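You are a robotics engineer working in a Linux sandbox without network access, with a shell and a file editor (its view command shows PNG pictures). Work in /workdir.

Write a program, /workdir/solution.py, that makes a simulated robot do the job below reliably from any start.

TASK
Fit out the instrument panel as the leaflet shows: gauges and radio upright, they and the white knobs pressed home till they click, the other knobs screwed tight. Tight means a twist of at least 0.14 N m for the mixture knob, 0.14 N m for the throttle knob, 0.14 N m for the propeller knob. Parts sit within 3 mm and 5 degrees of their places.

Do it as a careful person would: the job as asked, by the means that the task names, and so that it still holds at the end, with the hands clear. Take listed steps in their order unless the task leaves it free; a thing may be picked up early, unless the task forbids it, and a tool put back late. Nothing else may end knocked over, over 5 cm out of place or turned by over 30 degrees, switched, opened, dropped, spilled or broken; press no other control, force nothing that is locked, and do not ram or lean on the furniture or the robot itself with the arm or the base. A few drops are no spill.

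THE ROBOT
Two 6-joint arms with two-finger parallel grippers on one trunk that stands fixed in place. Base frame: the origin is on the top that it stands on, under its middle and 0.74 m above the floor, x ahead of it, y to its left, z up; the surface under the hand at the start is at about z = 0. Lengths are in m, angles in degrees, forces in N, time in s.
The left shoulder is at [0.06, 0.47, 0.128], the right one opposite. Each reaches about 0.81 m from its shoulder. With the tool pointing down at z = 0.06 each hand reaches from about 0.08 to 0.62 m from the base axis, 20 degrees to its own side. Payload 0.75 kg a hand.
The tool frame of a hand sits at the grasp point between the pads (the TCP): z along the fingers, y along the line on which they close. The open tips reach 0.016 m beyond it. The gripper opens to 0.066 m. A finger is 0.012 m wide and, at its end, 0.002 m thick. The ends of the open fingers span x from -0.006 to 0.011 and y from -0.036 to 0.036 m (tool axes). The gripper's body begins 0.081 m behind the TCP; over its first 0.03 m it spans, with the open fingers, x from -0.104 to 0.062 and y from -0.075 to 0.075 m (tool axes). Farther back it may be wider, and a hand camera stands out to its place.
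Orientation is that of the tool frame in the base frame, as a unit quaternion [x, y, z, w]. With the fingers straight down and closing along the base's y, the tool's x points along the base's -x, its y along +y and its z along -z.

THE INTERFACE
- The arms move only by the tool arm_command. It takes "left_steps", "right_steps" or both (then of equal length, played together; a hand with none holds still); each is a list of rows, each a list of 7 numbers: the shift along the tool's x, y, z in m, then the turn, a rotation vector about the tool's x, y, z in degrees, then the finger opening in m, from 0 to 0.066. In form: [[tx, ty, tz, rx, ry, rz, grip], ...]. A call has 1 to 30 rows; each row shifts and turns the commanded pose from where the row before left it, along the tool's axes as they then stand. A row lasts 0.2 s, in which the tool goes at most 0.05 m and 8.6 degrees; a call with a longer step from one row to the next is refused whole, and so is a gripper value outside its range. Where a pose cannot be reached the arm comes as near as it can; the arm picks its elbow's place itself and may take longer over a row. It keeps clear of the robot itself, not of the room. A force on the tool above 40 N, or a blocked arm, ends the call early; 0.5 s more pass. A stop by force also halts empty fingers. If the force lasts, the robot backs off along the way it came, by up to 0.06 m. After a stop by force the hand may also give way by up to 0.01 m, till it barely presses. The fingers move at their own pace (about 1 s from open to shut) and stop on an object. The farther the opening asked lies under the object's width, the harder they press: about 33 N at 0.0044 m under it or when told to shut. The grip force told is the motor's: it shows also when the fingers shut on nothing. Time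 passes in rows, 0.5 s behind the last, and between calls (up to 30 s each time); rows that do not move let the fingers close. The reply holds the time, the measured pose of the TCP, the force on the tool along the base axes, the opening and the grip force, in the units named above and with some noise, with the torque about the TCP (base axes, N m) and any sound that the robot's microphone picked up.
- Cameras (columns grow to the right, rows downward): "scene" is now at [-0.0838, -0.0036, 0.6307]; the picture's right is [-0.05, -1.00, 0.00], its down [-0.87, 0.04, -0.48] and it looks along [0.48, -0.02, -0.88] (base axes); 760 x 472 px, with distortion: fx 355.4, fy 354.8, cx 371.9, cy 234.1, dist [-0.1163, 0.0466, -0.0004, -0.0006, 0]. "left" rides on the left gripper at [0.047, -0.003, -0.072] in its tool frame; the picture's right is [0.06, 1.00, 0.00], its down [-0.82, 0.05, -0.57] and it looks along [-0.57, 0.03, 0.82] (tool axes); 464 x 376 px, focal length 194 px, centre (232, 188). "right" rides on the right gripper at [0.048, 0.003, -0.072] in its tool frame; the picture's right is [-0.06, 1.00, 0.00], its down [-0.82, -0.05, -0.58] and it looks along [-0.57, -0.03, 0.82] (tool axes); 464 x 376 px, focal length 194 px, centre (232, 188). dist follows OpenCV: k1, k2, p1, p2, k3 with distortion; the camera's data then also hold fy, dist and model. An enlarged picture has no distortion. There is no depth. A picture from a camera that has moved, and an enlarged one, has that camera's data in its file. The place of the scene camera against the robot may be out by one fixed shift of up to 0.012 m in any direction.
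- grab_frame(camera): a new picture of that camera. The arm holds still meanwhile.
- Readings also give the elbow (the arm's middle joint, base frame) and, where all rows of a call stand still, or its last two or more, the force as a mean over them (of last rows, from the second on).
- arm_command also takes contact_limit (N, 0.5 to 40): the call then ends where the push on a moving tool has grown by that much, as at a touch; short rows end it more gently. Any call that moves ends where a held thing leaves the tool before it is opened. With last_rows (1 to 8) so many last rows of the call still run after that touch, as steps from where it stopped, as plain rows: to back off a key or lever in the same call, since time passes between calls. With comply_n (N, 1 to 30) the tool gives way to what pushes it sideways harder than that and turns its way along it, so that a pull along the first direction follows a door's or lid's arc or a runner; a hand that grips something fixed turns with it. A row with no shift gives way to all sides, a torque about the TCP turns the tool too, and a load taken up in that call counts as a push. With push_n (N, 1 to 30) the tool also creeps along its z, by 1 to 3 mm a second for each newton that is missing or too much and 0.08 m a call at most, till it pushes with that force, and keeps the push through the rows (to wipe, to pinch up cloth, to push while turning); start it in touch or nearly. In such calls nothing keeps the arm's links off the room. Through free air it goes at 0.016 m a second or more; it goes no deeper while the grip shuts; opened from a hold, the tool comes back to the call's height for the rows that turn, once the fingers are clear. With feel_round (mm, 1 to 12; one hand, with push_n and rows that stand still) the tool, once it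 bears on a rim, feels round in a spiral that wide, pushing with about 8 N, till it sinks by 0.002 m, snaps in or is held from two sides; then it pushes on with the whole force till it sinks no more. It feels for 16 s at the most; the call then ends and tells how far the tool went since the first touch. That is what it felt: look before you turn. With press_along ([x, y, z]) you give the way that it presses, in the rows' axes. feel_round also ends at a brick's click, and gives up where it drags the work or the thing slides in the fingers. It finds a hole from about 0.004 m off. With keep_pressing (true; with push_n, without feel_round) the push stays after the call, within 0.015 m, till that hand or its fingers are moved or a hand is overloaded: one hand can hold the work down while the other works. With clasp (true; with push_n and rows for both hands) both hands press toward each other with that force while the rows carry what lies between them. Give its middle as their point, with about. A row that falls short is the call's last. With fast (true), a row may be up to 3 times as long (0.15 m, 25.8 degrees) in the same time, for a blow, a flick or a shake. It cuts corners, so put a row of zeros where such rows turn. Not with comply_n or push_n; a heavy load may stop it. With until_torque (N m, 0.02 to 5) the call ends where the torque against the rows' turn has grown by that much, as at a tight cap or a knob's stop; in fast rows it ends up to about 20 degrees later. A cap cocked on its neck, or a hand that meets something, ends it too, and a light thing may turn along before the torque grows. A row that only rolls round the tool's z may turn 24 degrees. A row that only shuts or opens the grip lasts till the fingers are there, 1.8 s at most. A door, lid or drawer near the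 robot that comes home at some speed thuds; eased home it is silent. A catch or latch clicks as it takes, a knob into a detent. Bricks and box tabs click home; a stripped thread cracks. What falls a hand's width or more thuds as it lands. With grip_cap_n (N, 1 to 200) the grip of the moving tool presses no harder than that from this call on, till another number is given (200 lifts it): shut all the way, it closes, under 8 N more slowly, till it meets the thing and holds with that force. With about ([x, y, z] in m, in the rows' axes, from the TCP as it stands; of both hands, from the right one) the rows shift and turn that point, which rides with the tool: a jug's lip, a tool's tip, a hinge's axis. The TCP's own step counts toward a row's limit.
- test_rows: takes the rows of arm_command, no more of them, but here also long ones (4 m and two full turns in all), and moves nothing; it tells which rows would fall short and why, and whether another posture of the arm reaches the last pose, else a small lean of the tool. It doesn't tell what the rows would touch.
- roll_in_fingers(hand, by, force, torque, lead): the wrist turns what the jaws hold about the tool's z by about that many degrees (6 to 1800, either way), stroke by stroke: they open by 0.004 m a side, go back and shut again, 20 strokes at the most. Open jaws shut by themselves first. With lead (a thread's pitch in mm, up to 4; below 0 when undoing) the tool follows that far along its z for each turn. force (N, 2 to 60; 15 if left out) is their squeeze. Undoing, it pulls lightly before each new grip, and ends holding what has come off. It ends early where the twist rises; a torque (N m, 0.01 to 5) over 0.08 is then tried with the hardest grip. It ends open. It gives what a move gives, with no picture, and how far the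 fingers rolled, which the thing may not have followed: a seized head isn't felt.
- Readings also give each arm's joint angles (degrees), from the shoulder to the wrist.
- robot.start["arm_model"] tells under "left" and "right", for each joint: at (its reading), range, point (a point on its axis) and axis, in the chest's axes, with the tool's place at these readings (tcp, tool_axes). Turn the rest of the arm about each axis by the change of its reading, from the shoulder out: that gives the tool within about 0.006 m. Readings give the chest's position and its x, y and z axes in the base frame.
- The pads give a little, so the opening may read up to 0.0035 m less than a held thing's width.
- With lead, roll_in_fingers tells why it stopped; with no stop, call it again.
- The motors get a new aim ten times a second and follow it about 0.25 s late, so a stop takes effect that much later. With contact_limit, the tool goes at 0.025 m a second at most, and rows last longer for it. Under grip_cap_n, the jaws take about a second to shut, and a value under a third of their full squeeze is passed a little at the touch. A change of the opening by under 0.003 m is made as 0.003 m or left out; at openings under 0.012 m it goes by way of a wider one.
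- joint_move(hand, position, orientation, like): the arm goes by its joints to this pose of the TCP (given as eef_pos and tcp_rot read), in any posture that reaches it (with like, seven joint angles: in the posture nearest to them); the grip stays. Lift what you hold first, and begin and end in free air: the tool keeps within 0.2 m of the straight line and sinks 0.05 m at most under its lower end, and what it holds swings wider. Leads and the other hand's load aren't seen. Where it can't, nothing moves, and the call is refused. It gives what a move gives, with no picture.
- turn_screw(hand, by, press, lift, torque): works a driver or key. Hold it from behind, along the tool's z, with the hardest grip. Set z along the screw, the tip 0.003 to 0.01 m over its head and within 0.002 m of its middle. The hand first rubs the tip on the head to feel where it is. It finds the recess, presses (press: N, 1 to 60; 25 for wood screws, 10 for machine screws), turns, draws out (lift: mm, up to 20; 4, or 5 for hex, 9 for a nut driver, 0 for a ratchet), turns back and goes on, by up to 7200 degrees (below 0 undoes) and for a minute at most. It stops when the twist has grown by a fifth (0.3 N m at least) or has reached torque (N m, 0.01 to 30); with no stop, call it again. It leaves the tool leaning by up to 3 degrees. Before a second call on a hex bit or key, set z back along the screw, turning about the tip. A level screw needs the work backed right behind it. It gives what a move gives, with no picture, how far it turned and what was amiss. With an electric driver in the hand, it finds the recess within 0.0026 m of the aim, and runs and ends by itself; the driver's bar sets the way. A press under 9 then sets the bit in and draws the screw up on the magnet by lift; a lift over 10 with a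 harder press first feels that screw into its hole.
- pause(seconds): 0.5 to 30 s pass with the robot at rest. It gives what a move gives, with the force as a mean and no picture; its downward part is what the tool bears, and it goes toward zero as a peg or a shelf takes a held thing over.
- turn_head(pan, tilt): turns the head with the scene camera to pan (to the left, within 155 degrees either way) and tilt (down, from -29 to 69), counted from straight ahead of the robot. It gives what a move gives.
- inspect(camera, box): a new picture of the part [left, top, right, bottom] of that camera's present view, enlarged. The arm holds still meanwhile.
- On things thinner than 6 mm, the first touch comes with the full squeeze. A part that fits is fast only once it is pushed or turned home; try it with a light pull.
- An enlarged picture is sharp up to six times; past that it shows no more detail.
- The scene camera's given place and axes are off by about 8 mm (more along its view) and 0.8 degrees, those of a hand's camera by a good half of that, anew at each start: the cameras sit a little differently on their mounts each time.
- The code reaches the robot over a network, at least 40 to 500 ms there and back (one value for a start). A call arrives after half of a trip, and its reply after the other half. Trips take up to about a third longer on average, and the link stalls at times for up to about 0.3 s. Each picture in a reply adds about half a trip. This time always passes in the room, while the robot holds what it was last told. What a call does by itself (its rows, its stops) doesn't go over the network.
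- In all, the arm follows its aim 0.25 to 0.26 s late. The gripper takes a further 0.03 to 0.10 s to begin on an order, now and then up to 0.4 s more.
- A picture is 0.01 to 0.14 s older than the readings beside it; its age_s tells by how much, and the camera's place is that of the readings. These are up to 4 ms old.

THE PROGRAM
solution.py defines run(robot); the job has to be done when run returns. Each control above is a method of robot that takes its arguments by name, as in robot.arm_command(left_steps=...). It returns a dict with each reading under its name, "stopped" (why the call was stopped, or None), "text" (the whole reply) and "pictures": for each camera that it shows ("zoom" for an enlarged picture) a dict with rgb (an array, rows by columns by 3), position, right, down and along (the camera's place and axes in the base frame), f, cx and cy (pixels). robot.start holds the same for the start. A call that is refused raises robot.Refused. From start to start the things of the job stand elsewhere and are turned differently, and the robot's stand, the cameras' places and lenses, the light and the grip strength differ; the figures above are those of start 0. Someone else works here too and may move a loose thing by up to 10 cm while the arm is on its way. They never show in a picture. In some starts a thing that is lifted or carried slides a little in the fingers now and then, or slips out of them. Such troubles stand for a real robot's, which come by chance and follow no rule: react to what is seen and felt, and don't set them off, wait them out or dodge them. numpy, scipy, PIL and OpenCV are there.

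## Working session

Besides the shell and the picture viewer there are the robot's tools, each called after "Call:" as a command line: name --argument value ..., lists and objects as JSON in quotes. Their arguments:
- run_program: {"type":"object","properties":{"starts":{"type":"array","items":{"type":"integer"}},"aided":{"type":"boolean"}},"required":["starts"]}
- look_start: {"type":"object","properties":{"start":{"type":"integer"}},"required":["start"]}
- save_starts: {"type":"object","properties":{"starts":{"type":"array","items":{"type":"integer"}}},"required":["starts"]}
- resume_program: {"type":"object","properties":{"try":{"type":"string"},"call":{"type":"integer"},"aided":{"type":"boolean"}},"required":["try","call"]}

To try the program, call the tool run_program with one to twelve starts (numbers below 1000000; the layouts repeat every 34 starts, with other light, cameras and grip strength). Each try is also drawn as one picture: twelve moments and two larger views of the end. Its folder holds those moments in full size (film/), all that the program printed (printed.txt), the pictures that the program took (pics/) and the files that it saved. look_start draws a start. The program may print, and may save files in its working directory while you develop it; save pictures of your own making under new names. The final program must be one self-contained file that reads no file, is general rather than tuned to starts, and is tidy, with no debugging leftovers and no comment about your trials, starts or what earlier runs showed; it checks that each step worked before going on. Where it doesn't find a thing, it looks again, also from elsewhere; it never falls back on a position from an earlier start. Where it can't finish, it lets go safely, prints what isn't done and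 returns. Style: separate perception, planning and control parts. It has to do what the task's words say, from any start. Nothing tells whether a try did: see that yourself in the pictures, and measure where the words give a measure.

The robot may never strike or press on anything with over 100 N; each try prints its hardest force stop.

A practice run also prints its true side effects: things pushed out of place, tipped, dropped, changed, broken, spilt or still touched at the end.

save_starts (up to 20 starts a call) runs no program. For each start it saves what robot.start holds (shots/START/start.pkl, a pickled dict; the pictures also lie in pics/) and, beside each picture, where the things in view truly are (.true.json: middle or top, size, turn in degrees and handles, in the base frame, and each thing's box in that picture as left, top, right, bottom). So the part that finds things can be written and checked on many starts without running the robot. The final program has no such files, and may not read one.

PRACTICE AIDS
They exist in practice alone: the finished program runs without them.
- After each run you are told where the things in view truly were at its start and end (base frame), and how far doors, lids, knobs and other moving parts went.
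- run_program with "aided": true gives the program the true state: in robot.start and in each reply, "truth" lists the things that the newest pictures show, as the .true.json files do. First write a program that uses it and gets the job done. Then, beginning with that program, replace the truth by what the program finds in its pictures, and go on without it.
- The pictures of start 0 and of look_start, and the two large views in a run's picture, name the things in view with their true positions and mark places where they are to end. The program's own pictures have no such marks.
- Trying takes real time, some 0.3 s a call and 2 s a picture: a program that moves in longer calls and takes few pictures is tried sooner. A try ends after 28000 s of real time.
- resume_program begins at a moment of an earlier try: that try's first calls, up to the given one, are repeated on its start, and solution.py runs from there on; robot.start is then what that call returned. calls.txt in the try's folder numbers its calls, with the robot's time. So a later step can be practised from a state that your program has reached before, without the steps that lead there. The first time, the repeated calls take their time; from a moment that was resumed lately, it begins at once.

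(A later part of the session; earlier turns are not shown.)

```bash
cd /workdir; cat src/50_planning.py
```

```text
class Bench:
    """What stands on the table, as far as it is known."""

    # In the panel's frame: the far strip of the table with the other things on it, and the room round the table.
    OUT_OF_BOUNDS = [box(2, 0.2, -0.06, 0.05, y=0.48), box(2, 0.2, -0.06, 1, y=0.57),
                     box(0.2, 2, -0.06, 1, x=0.9), box(0.2, 2, -0.06, 1, x=-0.9)]
    # Any loose thing may have been moved, so the hand crosses the table above all of them.
    CLUTTER = box(2, 2, 0, 0.035)

    def __init__(self, shoulders):
        self.panel = Panel()
        self.leaflet = []
        self.parts = kit()
        mast = Solid(turn(Y, -11) @ shift(z=0.3), (0.034, 0.034, 0.3), True)
        self.robot = [post(0.052, 0, 0.075), mast]
        for x, y, _ in shoulders:
            self.robot += [post(0.11, 0, 0.012, x, y), post(0.086, 0, 0.16, x, y), box(0.14, 0.1, 0, 0.08, x - 0.13, y)]

    def set_leaflet(self, foot):
        self.leaflet = [Solid(foot @ turn(Y, 29) @ shift(0.01, 0, 0.155), (0.012, 0.216, 0.158)),
                        box(0.19, 0.43, 0, 0.03, x=0.11).at(foot)]

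    def seats(self, part):
        """Whether the part is known to sit in its place, fast or not."""
        if part.frame is None:
            return False
        off = inverse(self.panel.frame @ part.home) @ part.frame
        return (np.linalg.norm(off[:2, 3]) < 0.0035 and -0.005 < off[2, 3] < part.most_proud and lean_of(off) < 5
                and (len(part.SPINS) > 1 or abs(yaw_of(off)) < 5))

    def solids(self, without=None):
        loose = [solid for part in self.parts if part.frame is not None and part is not without
                 for solid in part.solids()]
        return self.robot + self.panel.solids() + self.leaflet + loose

    def obstacles(self, without=None):
        return self.solids(without) + [solid.at(self.panel.frame) for solid in self.OUT_OF_BOUNDS]


def clearance(arm, postures, opening, solids, load=np.zeros((0, 3))):
    """The least room that the gripper, its load and the forearm keep from the solids; fingertips need less."""
    skin = Hand.skin(opening)
    bulk = np.r_[np.minimum(-0.15 * skin[:, 2] - 0.004, 0.008), np.zeros(len(load)), [0.045] * 3, [0.035] * 3]
    clouds = []
    for q in postures:
        tool, (elbow, wrist, _) = arm.calibration.tool(q), arm.kinematics.chain(q)
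        clouds.append(np.r_[placed(tool, np.r_[skin, load, [(0, 0, -0.15), (0, 0, -0.2)]]),
                            [wrist + (elbow - wrist) * t for t in (0.2, 0.4, 0.6, 0.8)]])
    clouds = np.array(clouds)
    low, high = clouds.min((0, 1)) - 0.08, clouds.max((0, 1)) + 0.08
    room = min(0.03, (clouds[..., 2] - bulk)[:, bulk > 0].min())
    for solid in solids:
        if solid.distance(np.clip(solid.frame[:3, 3], low, high)) < max(solid.half):
            room = min(room, (solid.distance(clouds) - bulk).min())
    return room


def raised(arm, q, height):
    """The posture with the tool lifted to at least that height."""
    tool = arm.calibration.tool(q)
    if tool[2, 3] >= height:
        return q
    lifted = arm.calibration.joints(arm.calibration.lifted(tool, height - tool[2, 3]))
    lifted[5] = q[5] + wrapped(lifted[5] - q[5])
    return np.clip(lifted, *(arm.kinematics.limits + (5, -5)).T)


def drawn_in(arm, q):
    """The posture with the tool as high and turned as before, but near enough for the elbow to be well bent."""
    tool, twist = arm.kinematics.forward(q), q[5]
    inward = pose(0.01 * unit((arm.kinematics.shoulder - tool[:3, 3]) * (1, 1, 0)))
    while arm.kinematics.bend(q) < 45:
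        tool = inward @ tool
        q = arm.kinematics.solve(tool)
    return np.r_[q[:5], twist]


def joint_line(arm, start, end):
    """Postures from start to end, a row apart."""
    knots = [arm.kinematics.forward(q) for q in np.linspace(start, end, 5)]
    distance, angle = np.sum([gap(a, b) for a, b in zip(knots, knots[1:])], 0)
    return list(np.linspace(start, end, 2 + int(max(distance / 0.036, angle / 7.4)))[1:])


def route(arm, goal, opening, solids, load):
    """Postures that lead to the goal: straight if that is free, else over the top; None if there is no way."""
    at_ends = clearance(arm, [arm.q, goal], opening, solids, load)
    best = (max(-0.01, min(0.002, at_ends - 0.002)), None)
    for height in (0.0, 0.13, 0.17, 0.22, 0.3):
        stops = [arm.q, raised(arm, arm.q, height), raised(arm, goal, height), goal]
        if np.abs(goal - arm.q).max() > 30:
            stops[2:2] = [drawn_in(arm, stops[1] + (stops[2] - stops[1]) * share) for share in (0.2, 0.8)]
        path = [q for a, b in zip(stops, stops[1:]) if np.abs(a - b).max() > 1e-6 for q in joint_line(arm, a, b)]
        path = path or [goal]
        dense = [q for a, b in zip([arm.q, *path], path) for q in ((a + b) / 2, b)]
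        room = clearance(arm, dense, opening, solids, load)
        if room > best[0]:
            best = (room, path)
        if room >= min(0.02, at_ends - 0.001):
            break
    return best[1]


def view_pose(arm, target, distance, yaw, tilt):
    """The tool's pose at which its camera has the target in clear view beyond the fingers."""
    tool = turn(Z, yaw) @ FINGERS_DOWN @ turn(Y, tilt)
    camera = tool @ arm.calibration.mount
    tool[:3, 3] = target - distance * unit(camera[:3, 2] - 0.3 * camera[:3, 1]) - camera[:3, 3]
    return tool


def panel_view(arm, bench, twist, tilt):
    """The tool's pose for a view of the panel with the wrist so twisted and tilted, or None."""
    for aside in np.arange(0, 0.2, 0.02):
        target = bench.panel.frame[:3, 3] + math.copysign(aside, arm.kinematics.shoulder[1]) * Y
        bearing = math.degrees(math.atan2(*(target - arm.kinematics.shoulder)[1::-1]))
        tool = view_pose(arm, target, 0.19, bearing + twist, tilt)
        q = arm.calibration.joints(tool)
        if arm.kinematics.ease(q) > 9 and clearance(arm, [q], Hand.OPEN, bench.obstacles()) > 0.02:
            return tool
    return None


def views_of(arms, target, solids):
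    """Arms and tool poses for open views of a point: the steepest first, then slanting ones from all round."""
    views = []
    for arm, yaw, tilt in itertools.product(arms, range(0, 360, 30), (-20, 0, 20, 35)):
        tool = view_pose(arm, target, 0.25, yaw, tilt)
        q, eye = arm.calibration.joints(tool), placed(tool, arm.calibration.mount[:3, 3])
        if arm.kinematics.ease(q) > 3 and clearance(arm, [q], Hand.OPEN, solids) > 0.015:
            views.append((unit(eye - target), arm, tool))
    for wanted in (Z, Z + X, Z + Y, Z - Y, Z - X)[:len(views)]:
        yield views.pop(np.argmax([view[0] @ wanted for view in views]))[1:]


@dataclass
class Leg:
    """One carry: an arm takes the part where it starts and lets go of it at the end, on the table or at home."""
    arm: "Arm"
    grasp: Grasp
    start: np.ndarray
    end: np.ndarray
    ends_home: bool
    merit: float


class Planner:
    """Chooses arm and grasp, and a place to set a part down where no single grasp serves."""

    LIFT = 0.06
    # The room wanted round the hand; the lesser figures eat into its margins, for a part that lies hemmed in.
    ROOMS = (0.003, -0.002, -0.008)
    GOOD = 20

    def __init__(self, bench, arms):
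        self.bench, self.arms = bench, arms
        self.failures = []

    def avoid(self, arm, tool):
        """Think less of holds like this one from now on."""
        self.failures.append((arm, tool))

    def dislike(self, arm, tool):
        return 6 * sum(other is arm and np.less(gap(tool, failed), (0.02, 20)).all() for other, failed in self.failures)

    def rate(self, arm, grasp, part, frame, solids, is_home=False, least_room=ROOMS[0]):
        """How well an arm can hold a part at a pose (0: not at all), and the best of the poses that look like it."""
        options = []
        if np.linalg.norm(frame[:3, 3] - arm.kinematics.shoulder) < 0.76:
            for spin in part.SPINS:
                spun = frame @ turn(Z, spin)
                tool = spun @ grasp.frame
                stops = tool, shift(z=(part.entry + 0.008) * is_home) @ tool, arm.calibration.lifted(tool, self.LIFT)
                postures = [arm.calibration.joints(stop) for stop in stops]
                ease, twist = min(map(arm.kinematics.ease, postures)), arm.kinematics.sense * postures[0][5]
                if ease > 1:
                    dislike = self.dislike(arm, tool) + (part.awkwardness(twist) if is_home else 0.005 * abs(twist))
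                    options.append((min(ease, 15) - dislike, postures, spun))
        best = (0.0, frame)
        for ease, postures, spun in sorted(options, key=lambda option: -option[0]):
            if best[0] > max(0, ease + 15.99):
                break
            room = clearance(arm, postures, grasp.opening, solids)
            if room > least_room:
                best = max(best, (max(0.1, ease + 1000 * min(room, 0.016)), spun), key=lambda option: option[0])
        return best

    def holds(self, part, frame, grasps, solids, **options):
        """The arms and grasps that can hold the part at a pose, each with its merit and the pose as held."""
        rated = [(arm, grasp, *self.rate(arm, grasp, part, frame, solids, **options))
                 for arm in self.arms for grasp in grasps]
        return [hold for hold in rated if hold[2] > 0]

    def best_leg(self, part, holds, end, solids, ends_home=False):
        legs = []
        for arm, grasp, merit, start in holds:
            end_merit, spun = self.rate(arm, grasp, part, end, solids, ends_home)
            if end_merit > 0:
                merit = 0.7 * min(merit, end_merit) + 0.3 * max(merit, end_merit)
                legs.append(Leg(arm, grasp, start, spun, ends_home, merit * (1 - abs(grasp.tilt) / 270)))
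        return max(legs, key=lambda leg: leg.merit, default=None)

    def free_places(self, part, frame, rest, solids):
        """Poses on the table with room round the part, those on its way from a pose to its home first."""
        here, home = frame[:3, 3] * (1, 1, 0), (self.bench.panel.frame @ part.home)[:3, 3]
        spots = np.r_[[here], lattice(13, 25, 0.04).reshape(-1, 3) + (0.28, 0, 0)]
        outline = part.corners(rest) * (1, 1, 0) + 0.012 * Z
        outline = np.r_[outline, (outline + outline.mean(0)) / 2, [outline.mean(0)]]
        for spot in sorted(spots, key=lambda p: np.linalg.norm(p - here) + 0.7 * np.linalg.norm(p - home)):
            for yaw in range(0, 360 // len(part.SPINS), 30):
                points = placed(upright(spot, yaw), outline)
                if all(solid.distance(points).min() > 0.022 for solid in solids):
                    yield upright(spot, yaw) @ rest

    def by_way_of_table(self, part, holds, rest, onward, solids, to_beat=0.0):
        """The best leg to a place on the table from which one of the onward holds can take the part."""
        if not holds or not onward:
            return None
        best, enough = (to_beat, None), min(self.GOOD + 4, 0.7 * max(hold[2] for hold in holds) + 6)
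        for count, place in enumerate(self.free_places(part, part.frame, rest, solids)):
            leg = self.best_leg(part, holds, place, solids)
            if leg and leg.merit > best[0]:
                after = self.best_leg(part, onward, place, solids)
                if after and min(leg.merit, after.merit) > best[0]:
                    best = (min(leg.merit, after.merit), leg)
            if best[1] and best[0] > enough - count / 20 or to_beat and count > 200:
                break
        return best[1]

    def place_for(self, part, arm, grasp, frame):
        """The nearest place at which an arm can set down the part that it holds at a pose, or None."""
        solids = self.bench.obstacles(part)
        for place in self.free_places(part, frame, part.rest(frame), solids):
            merit, spun = self.rate(arm, grasp, part, place, solids)
            if merit > 12:
                return spun
        return None

    def next_leg(self, part):
        """The leg that takes the part home, or one after which that is possible or much easier; else None."""
        solids = self.bench.obstacles(part)
        for room in self.ROOMS:
            holds = self.holds(part, part.frame, part.grasps(part.frame), solids, least_room=room)
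            leg = self.leg_from(part, holds, solids)
            if leg:
                return leg
        return None

    def leg_from(self, part, holds, solids):
        home = self.bench.panel.frame @ part.home
        fitting = [grasp for grasp in part.grasps(home) if abs(grasp.tilt) <= part.MOST_TILT]
        at_home = self.holds(part, home, fitting, solids, is_home=True)
        if lean_of(part.frame) < 45:
            upright_enough = [hold for hold in holds if abs(hold[1].tilt) <= part.MOST_TILT]
            direct = self.best_leg(part, upright_enough, home, solids, True)
            if self.bench.seats(part) or direct and direct.merit > self.GOOD:
                return direct
            to_beat = direct.merit + 4 if direct else 0
            return self.by_way_of_table(part, holds, part.standing, at_home, solids, to_beat) or direct
        righting = [hold for hold in holds if hold[1].rights]
        moving = [hold for hold in holds if not hold[1].rights]
        onward = [(arm, grasp, 100, None) for arm in self.arms for grasp in part.grasps(part.frame) if grasp.rights]
        return (self.by_way_of_table(part, righting, part.standing, at_home, solids)
                or self.by_way_of_table(part, moving, part.rest(part.frame), onward, solids))

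    def presser(self, part):
        """The arm and the tool's pose that press best on a fitted part: fingers upright, elbow well bent."""
        solids, face, options = self.bench.obstacles(part), (self.bench.panel.frame @ part.home)[:3, 3], []
        for arm, yaw, tilt in itertools.product(self.arms, range(0, 360, 30), (0, 12, 24)):
            tool = pinch(face, yaw, tilt, 0).frame
            q = arm.calibration.joints(tool)
            if arm.kinematics.ease(q) > 1 and clearance(arm, [q], 0, solids) > 0:
                merit = min(arm.kinematics.bend(q), 70) - 1.5 * tilt - 0.05 * abs(q[5]) - self.dislike(arm, tool)
                options.append((merit, arm, tool))
        if not options:
            raise Trouble(f"no hand can press on the {part.name}")
        return max(options, key=lambda option: option[0])[1:]
```

```bash
cd /workdir; cat src/60_arm.py src/65_head.py src/70_scout.py
```

```text
# ======================================================================================
# Control: one soft arm
# ======================================================================================

class Trouble(Exception):
    """A step did not go as planned."""


class Arm:
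    """Moves one arm in world poses. Friction makes each joint trail its aim, so the aim leads by as much."""

    STIFFNESS = np.radians([43, 265, 227, 10.4, 37, 10.4])
    # For fine moves: how far an aim must turn back before its joint does, and the least turn worth making.
    SLACK = np.array([0.25, 0, 0.6, 0, 0.35, 0.28])
    LEAST_TURN = np.array([0.025, np.inf, 0.12, np.inf, 0.07, 0.35])

    def __init__(self, robot, hand):
        self.robot, self.hand = robot, hand
        self.kinematics = Kinematics(robot.start, hand)
        self.calibration = Calibration(self.kinematics, hand)
        self.heard = []
        self.note(robot.start)
        mounted = self.kinematics.forward(self.q) @ self.calibration.mount
        self.picture_shift = pose(mounted[:3, 3] - robot.start["pictures"][hand]["position"])
        self.aim = self.q.copy()
        self.grip = Hand.OPEN
        self.way = np.ones(6)
        self.learnt_lead = np.zeros((2, 6))

    def note(self, reply):
        read = pose(reply[self.hand + "_eef_pos"], Rotation.from_quat(reply[self.hand + "_tcp_rot"]).as_rotvec())
        self.q = self.kinematics.solve(read)
        self.opening = reply[self.hand + "_grip_width"]
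        self.posture = list(reply[self.hand + "_joint angles"])
        self.stopped = reply.get("stopped")
        self.heard += [str(reply["heard"])] if "heard" in reply else []

    @property
    def tool(self):
        return self.calibration.tool(self.q)

    def solids(self):
        elbow, wrist, tool = self.kinematics.chain(self.q)
        return [rod(0.065, self.kinematics.shoulder, elbow), rod(0.05, elbow, wrist), rod(0.1, wrist, tool[:3, 3])]

    def look(self, at=None):
        """A picture from the hand's camera; with points to look at, enlarged to them."""
        if at is None:
            picture = self.robot.grab_frame(camera=self.hand)["pictures"][self.hand]
        else:
            whole = Sight(self.robot.start["pictures"][self.hand], self.tool @ self.calibration.camera_on_tool())
            picture = enlarged(self.robot, self.hand, whole, at)
        self.q = self.kinematics.solve(self.picture_shift @ camera_pose(picture) @ inverse(self.calibration.mount))
        tool = self.tool
        fingers = [placed(tool, piece) for piece in Hand.fingers(self.opening)]
        return Sight(picture, tool @ self.calibration.camera_on_tool(), fingers)

    def lead(self, q, way):
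        """Degrees by which the aim must lead each joint while it moves the given way."""
        reach = np.linalg.norm((self.kinematics.chain(q)[1] - self.kinematics.shoulder)[:2])
        rising = np.array([0.2, 0.85 - 2.2 * reach, 0.2, 0.15, 0.3, 0.2]) + self.learnt_lead[0]
        falling = np.array([-0.2, 0.15 - 5.6 * reach, -0.7, -0.15, -0.4, -0.25]) + self.learnt_lead[1]
        return np.where(way > 0, rising, falling)

    def reset_aim(self):
        """Make the robot's aim known again, in free air."""
        aim = self.q + (self.lead(self.q, np.ones(6)) + self.lead(self.q, -np.ones(6))) / 2
        tool = self.kinematics.forward(aim)
        try:
            self.note(self.robot.joint_move(hand=self.hand, position=tool[:3, 3].tolist(), like=self.posture,
                                            orientation=Rotation.from_matrix(tool[:3, :3]).as_quat().tolist()))
            self.aim = aim
        except self.robot.Refused:
            print(f"The {self.hand} arm keeps its old aim")

    def command(self, rows, **options):
        try:
            self.note(self.robot.arm_command(**{self.hand + "_steps": rows}, **options))
        except self.robot.Refused as refusal:
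            raise Trouble(f"a move of the {self.hand} arm was refused") from refusal

    def rows(self, start, end):
        """Rows that lead from one aim to the next, as few as the robot allows."""
        step = six(inverse(self.kinematics.forward(start)) @ self.kinematics.forward(end))
        if np.linalg.norm(step[:3]) < 0.048 and np.linalg.norm(step[3:]) < math.radians(8.4):
            return [[*step[:3].tolist(), *np.degrees(step[3:]).tolist(), self.grip]]
        return self.rows(start, (start + end) / 2) + self.rows((start + end) / 2, end)

    def send(self, aims):
        """Run through joint aims. False if the robot stopped early."""
        rows = [row for start, end in zip([self.aim, *aims], aims) for row in self.rows(start, end)]
        for first in range(0, len(rows), 30):
            self.command(rows[first:first + 30])
            if self.stopped:
                break
        self.aim = self.q.copy() if self.stopped else aims[-1]
        return not self.stopped

    def follow(self, path, retries=4):
        """Move through joint postures, a row each.

        With the elbow nearly straight, the joints' friction alone can read as a force that stops the arm.
        """
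        aims = []
        for before, q in zip([self.q, *path], path):
            self.way = np.where(np.abs(q - before) > 0.05, np.sign(q - before), self.way)
            aims.append(np.clip(q + self.lead(q, self.way), *(self.kinematics.limits + (2, -2)).T))
        moved = self.way * (path[-1] - self.q) > 1.0
        if not self.send(aims):
            if not retries or self.kinematics.bend(self.q) > 40:
                return False
            return self.follow(path[np.abs(path - self.q).max(1).argmin():], retries - 1)
        surprise = np.clip(self.aim - self.q - self.lead(self.q, self.way), -0.5, 0.5) * moved
        self.learnt_lead[(self.way < 0).astype(int), np.arange(6)] += 0.3 * surprise
        return True

    def glide(self, goal, step=0.02):
        """Move the tool along a straight line."""
        frames = [self.calibration.lifted(frame, 0) for frame in between(self.tool, goal, step)[:-1]] + [goal]
        return self.follow([self.calibration.joints(frame) for frame in frames])

    def nudge(self, goal, point=(0, 0, 0)):
        """Make a short move with the joints that stick least, so that a point of the tool gets to its place."""
        def miss(q):
            tool = self.calibration.tool(q)
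            return np.r_[(placed(goal, point) - placed(tool, point)) / (0.0003, 0.0003, 0.001),
                         np.degrees(six(goal @ inverse(tool))[3:]) / (2, 2, 0.3)]

        slopes = np.array([miss(self.q) - miss(self.q + 0.01 * axis) for axis in np.eye(6)]).T / 0.01
        change = np.full(6, 1e3)
        for _ in range(2):
            change = np.linalg.lstsq(slopes * (np.abs(change) > self.LEAST_TURN), miss(self.q), rcond=1e-9)[0]
        way = np.where(np.abs(change) > 1e-6, np.sign(change), self.way)
        start, self.way = self.aim + self.SLACK * (way - self.way) / 2, way
        aims = np.linspace(start, start + change, 2 + int(gap(self.tool, goal)[0] / 0.004))[1:]
        return self.send([*aims, aims[-1]])

    def settle(self, goal, tolerance=0.001, tries=4, point=(0, 0, 0)):
        """Nudge till the point is that near its place, or three times that in height; gives the distance left."""
        for count in range(tries + 1):
            miss = placed(goal, point) - placed(self.tool, point)
            spin = math.degrees(six(goal @ inverse(self.tool))[5])
            if count == tries or np.linalg.norm(miss * (1, 1, 0.35)) < tolerance and abs(spin) < 0.7:
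                return np.linalg.norm(miss)
            if not self.nudge(goal, point):
                raise Trouble(f"the {self.hand} hand has run into something")

    def set_grip(self, opening, **options):
        self.grip = float(min(opening, Hand.OPEN))
        self.command([[0.0] * 6 + [self.grip]] * 2, **options)

    def travel(self, goal, solids, load=np.zeros((0, 3))):
        """Move through free air to a pose; load is the corners of what is held, in the tool's frame."""
        path = route(self, self.calibration.joints(goal), max(self.opening, self.grip), solids, load)
        if path is None:
            raise Trouble(f"the {self.hand} arm has no free way")
        if not self.follow(path):
            raise Trouble(f"the {self.hand} arm was stopped on its way")
        if gap(self.tool, goal)[0] > 0.012:
            self.reset_aim()
            self.glide(goal)

    def rise(self, height):
        return self.glide(self.calibration.lifted(self.tool, height))

    def press(self, q, force):
        """Press straight down from a posture with so many newtons."""
        torques = self.kinematics.torques(q, -force * Z)
        self.way = np.where(np.abs(torques) > 0.5, np.sign(torques), self.way)
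        self.send([q + self.lead(q, self.way) * (np.abs(torques) > 0.5) + torques / self.STIFFNESS])

    def feel_round(self):
        """Let the robot seek the hole under what the hand holds."""
        self.command([[0.0] * 6 + [self.grip]] * 3, push_n=12, feel_round=4, press_along=(-self.tool[2, :3]).tolist())
        self.aim = self.q.copy()

    def relax(self):
        """Stop pushing against what the tool touches; a stop has done that already."""
        if not self.stopped:
            self.send([self.q + self.lead(self.q, self.way) / 2])

    def twist(self, angle, step=23.0, **options):
        """Roll the tool about its z until its last joint stands at that angle. False if it stopped early."""
        before, by = self.q, angle - self.kinematics.sense * self.aim[5]
        count = math.ceil(abs(by) / step) or 1
        self.command([[0.0] * 5 + [by / count, self.grip]] * count, **options)
        self.way[5] = math.copysign(1, self.kinematics.sense * by)
        if self.stopped:
            self.aim = np.r_[before[:5], self.q[5]]
            self.way[1:3] = 1
        else:
            self.aim = np.r_[self.aim[:5], self.kinematics.sense * angle]
        return not self.stopped

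    @property
    def twist_angle(self):
        return self.kinematics.sense * self.q[5]
class Head:
    """The scene camera, whose pose is put right by the panel's known height and size."""

    def __init__(self, robot):
        self.robot = robot
        self.error = np.eye(4)
        self.whole = None

    def sight(self, picture):
        return Sight(picture, camera_pose(picture) @ self.error)

    def face(self, pan, tilt=58):
        self.robot.turn_head(pan=pan, tilt=tilt)
        self.whole = self.sight(self.robot.grab_frame(camera="scene")["pictures"]["scene"])
        return self.whole

    def look(self, at):
        return self.sight(enlarged(self.robot, "scene", self.whole, at))

    def level_by(self, panel_frame):
        """Correct the camera so that the panel, as it was seen, lies level at its height; gives that pose."""
        camera = self.whole.frame
        seen = inverse(camera) @ panel_frame
        true_panel = swung(panel_frame, Z)
        true_camera = true_panel @ inverse(seen)
        true_panel[:2, 3] += camera[:2, 3] - true_camera[:2, 3]
        true_panel[2, 3] = Panel.HEIGHT
        self.whole.frame = true_panel @ inverse(seen)
        self.error = self.error @ inverse(camera) @ self.whole.frame
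        return true_panel
# ======================================================================================
# Control: looking round, handling the parts, and the job as a whole
# ======================================================================================

class Scout:
    """Takes the cameras where they can see, and keeps the bench's knowledge fresh."""

    PATCHES = [(np.array([x, y, 0.0]), (0.36, 0.5)) for x in (0.12, 0.47) for y in (-0.44, 0, 0.44)]

    def __init__(self, robot, arms, bench):
        self.head, self.arms, self.bench = Head(robot), arms, bench
        bench.panel.frame = find_panel(self.head.sight(robot.start["pictures"]["scene"]))

    def park(self, but=None):
        for arm in self.arms:
            aside = shift(0.27, math.copysign(0.5, arm.kinematics.shoulder[1]), 0.3) @ FINGERS_DOWN
            if arm is not but and gap(arm.tool, aside)[0] > 0.05:
                arm.travel(aside, self.bench.obstacles() + [Bench.CLUTTER])

    def bring(self, arm, goal):
        """Take an empty hand to a pose, with the other arm out of the way."""
        self.park(but=arm)
        arm.travel(goal, self.bench.obstacles() + [Bench.CLUTTER])

    def find_fixtures(self):
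        self.park()
        panel, spread = self.bench.panel, (0.01, 0.01, 0.015, 1, 1, 3)
        for pan in (0, 15, -15):
            whole = self.head.face(pan)
            panel.frame = find_panel(whole)
            fit = panel.measure([self.head.look(panel.solids()[0].corners(0.02))], panel.frame, 0.015, spread)
            if fit.agreeing >= 15:
                panel.frame = self.head.level_by(fit.frame)
                score, foot = find_leaflet(whole)
                if score > 0.3:
                    self.bench.set_leaflet(foot)
                    return
        raise Trouble("the panel and the leaflet were not both found")

    def calibrate(self, arm):
        """Learn the arm's errors from views of the panel with the wrist in different postures."""
        panel, calibration, sights = self.bench.panel, arm.calibration, []
        for twist, tilt in ((0, 0), (90, -20), (90, 20), (-90, 20), (-90, -20), (45, 10), (-45, 10), (0, 20)):
            tool = panel_view(arm, self.bench, twist, tilt)
            if tool is not None and len(sights) < 5:
                with contextlib.suppress(Trouble):
                    self.bring(arm, tool)
                    sight, reach = arm.look(), 0.03 if sights else 0.05
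                    fit = panel.measure([sight], panel.frame, reach, (0.015, 0.015, 0.008, 3, 3, 3))
                    if fit.agreeing >= 8 and fit.share > 0.7:
                        calibration.panel_views.append((arm.q, *calibration.weighed(sight, fit)))
                        calibration.learn(panel.frame)
                        sights.append(sight)
        if len(sights) < 3:
            raise Trouble(f"the {arm.hand} hand's camera does not see the panel")
        for sight in sights:
            calibration.see_tips(sight, arm.opening)
        calibration.learn(panel.frame)

    def survey(self):
        """Find the loose parts anew with the scene camera."""
        self.park()
        self.head.face(0)
        views = [(self.head.look(box(*extent, 0, 0.05).at(pose(centre)).corners()), centre, extent)
                 for centre, extent in self.PATCHES]
        loose = [part for part in self.bench.parts if not self.bench.seats(part)]
        for part in loose:
            part.frame = None
        arms = [solid for arm in self.arms for solid in arm.solids()]
        for part in loose:
            part.frame = find_part(part, views, self.bench.solids() + arms)

    def search_panel(self, part):
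        """Look for a part on the panel, in its place or beside it."""
        panel = self.bench.panel
        sight = self.head.look(panel.solids()[0].corners(0.04))
        others = self.bench.robot + self.bench.leaflet + [solid for arm in self.arms for solid in arm.solids()]
        others += [solid for like in self.bench.parts if isinstance(like, type(part)) and self.bench.seats(like)
                   for solid in like.solids()]
        part.frame = find_part(part, [(sight, panel.frame[:3, 3], (0.3, 0.38))], others, [panel.frame @ part.home])

    def sweep(self, part):
        """Look for a part with the hands' cameras, first where the panel hides the table from the head."""
        panel = self.bench.panel.frame
        behind = [placed(panel, (x, Panel.DEPTH / 2 + 0.03, -Panel.HEIGHT)) for x in (0.11, 0, -0.11)]
        elsewhere = [np.array([x, y, 0]) for y in (-0.56, -0.34, -0.12, 0.12, 0.34, 0.56) for x in (0.1, 0.3, 0.5)]
        for target in behind + elsewhere:
            view = next(views_of(self.arms, target, self.bench.obstacles()), None)
            if view:
                self.bring(*view)
                sight = view[0].look()
                for missing in self.bench.parts:
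                    if missing.frame is None:
                        missing.frame = find_part(missing, [(sight, target, (0.28, 0.28))], self.bench.solids())
                if part.frame is not None:
                    return
        raise Trouble(f"the {part.name} is nowhere to be seen")

    def locate(self, part):
        if part.frame is None:
            self.survey()
        if part.frame is None:
            self.search_panel(part)
        if part.frame is None:
            self.sweep(part)

    def panel_seen_by(self, arm, load=()):
        """The panel's pose as this hand's camera has it from here, which cancels the arm's own error."""
        sight, panel = arm.look(), self.bench.panel
        sight.hide([solid for part in self.bench.parts if part.frame is not None for solid in part.solids()]
                   + list(load))
        return panel.measure([sight], panel.frame, 0.002, (0.001,) * 3 + (0.15,) * 3).frame
```

```bash
cd /workdir; cat src/75_carry.py src/80_job.py
```

```text
class Handling:
    """What one hand does with one part."""

    def __init__(self, part, arm, scout, planner):
        self.part, self.arm, self.scout, self.planner, self.bench = part, arm, scout, planner, scout.bench

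    def measure(self, frames, reach, spread):
        """The part's pose near one of some frames, from an enlarged picture."""
        fit = self.part.best_fit(self.arm.look(self.part.corners(frames[0], 0.004 + reach)), frames, reach, spread)
        if not self.part.is_shown_by(fit):
            raise Trouble(f"the {self.part.name} is not where the hand expects it")
        return fit.frame

    def check_seat(self):
        """See that the part sits in its place; gives the panel's pose as this hand has it."""
        part, panel = self.part, self.scout.panel_seen_by(self.arm)
        part.frame = None
        seen = self.measure([panel @ part.home], 0.005, part.seat_doubt)
        part.frame = self.bench.panel.frame @ inverse(panel) @ seen
        if not self.bench.seats(part):
            raise Trouble(f"the {part.name} does not sit in its place")
        return panel

    def has_clicked(self):
        self.part.fast |= any("snap" in sound or "click" in sound for sound in self.arm.heard)
        return self.part.fast

    def press_till_click(self, forces):
        here = self.arm.q.copy()
        for force in forces:
            if not self.has_clicked():
                self.arm.press(here, force)
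        self.arm.relax()
        return self.has_clicked()


class Pressing(Handling):
    """Pressing a seated part home with the shut fingertips of the hand that stands best for it."""

    def __init__(self, part, scout, planner):
        arm, self.touch = planner.presser(part)
        super().__init__(part, arm, scout, planner)

    def run(self):
        arm, panel = self.arm, self.bench.panel.frame
        self.planner.avoid(arm, self.touch)
        arm.grip = 0.0
        self.scout.bring(arm, arm.calibration.lifted(self.touch, 0.03))
        touch = self.scout.panel_seen_by(arm) @ inverse(panel) @ self.touch
        proud = max(0.0, (self.part.frame - panel @ self.part.home)[2, 3])
        arm.heard.clear()
        arm.glide(shift(z=proud + 0.008) @ touch)
        arm.settle(shift(z=proud + 0.007) @ touch, point=(0, 0, Hand.TIP))
        arm.glide(shift(z=-0.003) @ touch, 0.004)
        clicked = self.press_till_click((17, 25, 33, 41, 48))
        arm.rise(0.05)
        arm.set_grip(0.04)
        arm.reset_aim()
        self.check_seat()
        if not clicked:
            raise Trouble(f"the {self.part.name} does not click home")


class Carry(Handling):
    """One leg with one part, from taking hold of it to letting go."""

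    # Sideways offsets at which a part is offered again when it does not go in.
    OFFSETS = [(0, 0), (0, 0), (0.001, 0), (-0.001, 0), (0, 0.001), (0, -0.001)]

    def __init__(self, part, leg, scout, planner):
        super().__init__(part, leg.arm, scout, planner)
        self.leg, self.grasp = leg, leg.grasp
        self.held = None  # The part's pose in the tool's frame.
        self.on_panel = self.bench.seats(part)
        self.attempt = 0

    def run(self):
        where = self.leg.start
        try:
            if self.on_panel:
                return self.tighten(self.return_to_knob())
            self.pick_up()
            where = self.leg.end
            if not self.leg.ends_home:
                self.put_down(self.leg.end)
            elif isinstance(self.part, ScrewKnob):
                self.tighten(self.offer(self.thread_catches))
            else:
                self.offer(self.snaps_in)
                self.let_go()
                self.check_seat()
        except Trouble:
            self.planner.avoid(self.arm, where @ self.grasp.frame)
            with contextlib.suppress(Trouble):
                self.give_up()
            raise

    def pick_up(self):
        arm, part, grasp = self.arm, self.part, self.grasp
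        self.hover(self.leg.start)
        self.spot(self.leg.start, 0.006, 0.004, 3)
        arm.glide(arm.calibration.lifted(part.frame @ grasp.frame, 0.022))
        self.spot(part.frame, 0.003, 0.0015, 1)
        goal = part.frame @ grasp.frame
        if not arm.glide(goal, 0.01) or all(arm.settle(goal, 0.0008, 3, (0, 0, Hand.TIP)) > 0.004 for _ in range(2)):
            raise Trouble(f"the fingers do not get round the {part.name}")
        self.held, part.frame, part.fast = inverse(arm.tool) @ part.frame, None, False
        arm.set_grip(0)
        self.regauge()
        arm.rise(Planner.LIFT)
        self.regauge()

    def hover(self, frame):
        self.arm.grip = self.grasp.opening
        self.scout.bring(self.arm, self.arm.calibration.lifted(frame @ self.grasp.frame, Planner.LIFT))

    def spot(self, frame, reach, metres, degrees):
        """Measure the part where it lies, and see that the leg still suits it."""
        part = self.part
        try:
            part.frame = self.measure(part.lookalikes(frame), reach, part.doubt(frame, metres, degrees))
        except Trouble:
            part.decoys.append(frame)
            part.frame = None
            raise
        if gap(part.frame, frame)[1] > 45 or self.bench.seats(part):
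            raise Trouble(f"the {part.name} lies otherwise than it seemed")

    def check_grip(self):
        if not -min(0.0052, self.grasp.width / 2) < self.arm.opening - self.grasp.width < 0.004:
            self.held = None
            raise Trouble(f"the fingers do not hold the {self.part.name}")

    def regauge(self):
        """Measure how the part sits in the fingers now; it may have slid, or swung about their closing line."""
        self.check_grip()
        pads = shift(z=Hand.TIP - 0.005)
        swings = [pads @ turn(Y, angle) @ inverse(pads) for angle in (0, 7, -7, 15, -15, 25, -25)]
        frame = self.measure([self.arm.tool @ swing @ self.held for swing in swings], 0.005, self.part.loose_doubt)
        self.held = inverse(self.arm.tool) @ frame

    def tool_for(self, frame, above=0.0):
        """The tool's pose that has the held part at that height over a frame."""
        goal = shift(z=above) @ frame @ inverse(self.held)
        if self.arm.kinematics.ease(self.arm.calibration.joints(goal)) < -4:
            raise Trouble(f"the {self.part.name} has turned too far in the fingers")
        return goal

    def carry_over(self, frame, above):
        solids = self.bench.obstacles(self.part) + [Bench.CLUTTER]
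        self.arm.travel(self.arm.calibration.lifted(self.tool_for(frame), above), solids, self.part.corners(self.held))
        self.regauge()

    def let_go(self):
        arm = self.arm
        self.part.frame, self.held = arm.tool @ self.held, None
        arm.set_grip(self.grasp.opening, grip_cap_n=200)
        arm.rise(Planner.LIFT)
        arm.reset_aim()

    def put_down(self, place):
        self.carry_over(place, 0.05)
        self.arm.glide(self.tool_for(place, 0.008))
        self.regauge()
        self.arm.glide(self.tool_for(place, -0.002), 0.004)
        self.arm.relax()
        self.let_go()
        self.part.frame = place

    def offer(self, goes_on):
        """Offer the part at its place until a test says that it is on; gives its home."""
        self.carry_over(self.leg.end, self.part.entry + 0.02)
        self.arm.heard.clear()
        for self.attempt, offset in enumerate(self.OFFSETS):
            home = self.line_up(offset)
            if goes_on(home):
                self.on_panel = True
                return home
            self.arm.relax()
            self.arm.rise(max(0.0, (home - self.arm.tool @ self.held)[2, 3] + self.part.entry + 0.012))
            self.regauge()
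        raise Trouble(f"the {self.part.name} does not go on")

    def line_up(self, offset):
        """Hold the part just over its hole or shaft; gives its home as seen from here."""
        arm, part = self.arm, self.part
        on_panel = inverse(self.bench.panel.frame) @ self.leg.end
        lead_in = self.dipped(-0.002) @ shift(z=0.003) if isinstance(part, Radio) else np.eye(4)
        if lean_of(self.grasp.frame @ self.held) > part.MOST_PIVOT:
            raise Trouble(f"the {part.name} has swung in the fingers")
        arm.glide(self.tool_for(self.leg.end @ lead_in, part.entry + 0.005), 0.008)
        for _ in range(3):
            home = self.scout.panel_seen_by(arm, part.solids(arm.tool @ self.held)) @ shift(*offset) @ on_panel
            arm.settle(self.tool_for(home @ lead_in, part.entry + 0.004), 0.0005, 6, self.foot)
            self.regauge()
            miss = placed(arm.tool, self.foot) - placed(home @ lead_in, -part.height * Z)
            if np.linalg.norm(miss[:2]) < 0.0007:
                break
        return home

    def dipped(self, slide):
        """The radio's pose against its home with one end lower, and slid by so much toward that end.

        The end away from the shoulder goes first, since the arm levels it on the way down.
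        """
        outward = (self.leg.end[:3, 3] - self.arm.kinematics.shoulder) @ self.leg.end[:3, 0]
        end = math.copysign(1, outward) * (-1 if self.attempt % 3 == 2 else 1)
        foot = shift(z=-self.part.height)
        return shift(x=end * slide) @ foot @ turn(Y, 3.5 * end) @ inverse(foot)

    @property
    def foot(self):
        """The middle of the held part's underside, in the tool's frame."""
        return placed(self.held, -self.part.height * Z)

    def lies_below(self, height, home):
        """Whether the held part is upright and less than so high over its home. In touch it is not always seen well."""
        self.check_grip()
        with contextlib.suppress(Trouble):
            self.regauge()
        frame = self.arm.tool @ self.held
        return (frame - home)[2, 3] < height and lean_of(frame) < 6

    def snaps_in(self, home):
        """Lower the part into its hole or onto its shaft, and press it."""
        if not (self.slides_in(home) if isinstance(self.part, Radio) else self.drops_in(home)):
            return False
        if not self.has_clicked():
            self.arm.glide(self.tool_for(home, -0.001), 0.006)
        return self.press_till_click((10, 17, 24)) or self.lies_below(self.part.most_proud, home)

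    def slides_in(self, home):
        """Put the radio's lower end into the slot and slide it up to the slot's end, so that the other end fits."""
        for slide in (-0.002, 0.0025):
            self.arm.nudge(self.tool_for(home @ self.dipped(slide), self.part.entry - 0.002), self.foot)
        return self.sinks(home)

    def drops_in(self, home):
        """Lower the part, and feel round if it lands on the rim."""
        if self.sinks(home):
            return True
        if lean_of(self.arm.tool @ self.held) > 6:
            return False
        self.arm.feel_round()
        return self.sinks(home)

    def sinks(self, home):
        """Whether the part follows the hand down past the rim, stage by stage."""
        for aim, least in self.part.ENTRY_STAGES:
            if (self.arm.tool @ self.held - home)[2, 3] > self.part.entry - least - 0.002:
                self.arm.nudge(self.tool_for(home, self.part.entry - aim), self.foot)
            if not self.lies_below(self.part.entry - least, home):
                return False
        return True

    def thread_catches(self, home):
        """Press the knob on, turn it and try it with a light pull."""
        arm = self.arm
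        arm.nudge(self.tool_for(home, ScrewKnob.THREAD - 0.005), self.foot)
        arm.twist(160, until_torque=0.15)
        arm.glide(shift(z=0.009) @ arm.tool, 0.003)
        return self.lies_below(ScrewKnob.THREAD + 0.004, home)

    def return_to_knob(self):
        """Put the open fingers round a knob that sits on its thread; gives its home."""
        self.hover(self.leg.end)
        home = self.check_seat() @ inverse(self.bench.panel.frame) @ self.leg.end
        if not self.arm.glide(home @ self.grasp.frame, 0.01):
            raise Trouble(f"the fingers do not get round the {self.part.name}")
        return home

    def tighten(self, home):
        """Run the knob down stroke by stroke with a light grip, and end with a slow, firm twist against its stop."""
        arm = self.arm
        arm.relax()
        for _ in range(14):
            self.regrip(home, -160, 15)
            if not self.stroke(160, until_torque=0.12):
                self.regrip(home, min(arm.twist_angle, 120), 200)
                if not self.stroke(arm.twist_angle + 28, 1.0, until_torque=ScrewKnob.TORQUE):
                    self.part.fast = True
                    self.let_go()
                    self.check_seat()
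                    return
        raise Trouble(f"the {self.part.name} does not get tight")

    def stroke(self, *twist, **limit):
        """Twist the held knob. False where its stop ends the twist."""
        finished = self.arm.twist(*twist, **limit)
        self.check_grip()
        if not finished and "torque" not in self.arm.stopped:
            raise Trouble(f"the hand was stopped while it turned the {self.part.name}")
        return finished

    def regrip(self, home, angle, squeeze):
        """Open the fingers, roll them to an angle, centre them on the knob and shut them again."""
        arm = self.arm
        arm.set_grip(self.grasp.width + 0.011)
        arm.twist(angle)
        goal = swung(arm.tool, -Z)
        goal[:3, 3] = placed(home, self.grasp.frame[:3, 3])
        arm.settle(goal, 0.0012, 3)
        arm.set_grip(0, grip_cap_n=squeeze)
        self.held = inverse(arm.tool) @ home
        self.check_grip()

    def give_up(self):
        """After trouble: stand what is carried on the table, and take the hand clear."""
        arm = self.arm
        arm.relax()
        if self.held is not None and not self.on_panel and arm.opening > 0.6 * self.grasp.width:
            return self.put_aside()
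        if arm.opening > 0.003:
            arm.set_grip(max(arm.opening, self.grasp.opening), grip_cap_n=200)
        arm.rise(max(0.0, (0.16 if self.on_panel else 0.12) - arm.tool[2, 3]))
        arm.set_grip(self.grasp.opening, grip_cap_n=200)
        arm.reset_aim()
        if self.on_panel:
            self.check_seat()

    def put_aside(self):
        """Set the part down at the nearest free place, or else where it came from."""
        arm, part = self.arm, self.part
        arm.rise(max(0.0, 0.1 - part.corners(arm.tool @ self.held)[:, 2].min()))
        arm.reset_aim()
        place = self.planner.place_for(part, arm, replace(self.grasp, frame=inverse(self.held)), arm.tool @ self.held)
        goal = self.leg.start @ self.grasp.frame if place is None else place @ inverse(self.held)
        with contextlib.suppress(Trouble):
            arm.travel(arm.calibration.lifted(goal, 0.05), self.bench.obstacles(part), part.corners(self.held))
            arm.glide(shift(z=-0.002) @ goal, 0.008)
            arm.relax()
        self.let_go()
        part.frame = None
class Job:
    STEPS, REPEATS = 16, 4  # The most steps spent on a part, and the most that may end in the same trouble.

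    def __init__(self, robot):
        self.robot = robot
        self.arms = [Arm(robot, hand) for hand in ("left", "right")]
        self.bench = Bench([arm.kinematics.shoulder for arm in self.arms])
        self.scout = Scout(robot, self.arms, self.bench)
        self.planner = Planner(self.bench, self.arms)

    def prepare(self):
        for arm in self.arms:
            arm.reset_aim()
        self.scout.find_fixtures()
        self.scout.survey()
        for arm in self.arms:
            self.scout.calibrate(arm)

    def is_done(self, part):
        return part.fast and self.bench.seats(part)

    def step(self, part):
        """Do the next thing that the part needs."""
        self.scout.locate(part)
        if self.is_done(part):
            return
        if self.bench.seats(part) and not isinstance(part, ScrewKnob):
            return Pressing(part, self.scout, self.planner).run()
        leg = self.planner.next_leg(part)
        if leg is None:
            part.frame = None
            raise Trouble(f"no hand can take the {part.name}")
        Carry(part, leg, self.scout, self.planner).run()

    def fit(self, part):
        """Work on a part until it is fast in its place. Gives what is amiss, or None."""
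        radio = next(other for other in self.bench.parts if isinstance(other, Radio))
        if isinstance(part, PushKnob) and not self.bench.seats(radio):
            return "the radio is not in"
        troubles = ["it does not stay where it is put"]
        for _ in range(self.STEPS):
            try:
                self.step(part)
            except Trouble as trouble:
                troubles.append(str(trouble))
                print("Trouble:", trouble)
            if self.is_done(part):
                return None
            if troubles.count(troubles[-1]) == self.REPEATS:
                break
        return troubles[-1]

    def work(self):
        try:
            self.prepare()
        except Trouble as trouble:
            print("Nothing is done:", trouble)
            return
        for part in self.bench.parts:
            amiss = self.fit(part)
            print(f"Not done: the {part.name}: {amiss}" if amiss else f"Fitted the {part.name}")
        with contextlib.suppress(Trouble):
            self.scout.park()


def run(robot):
    Job(robot).work()
```

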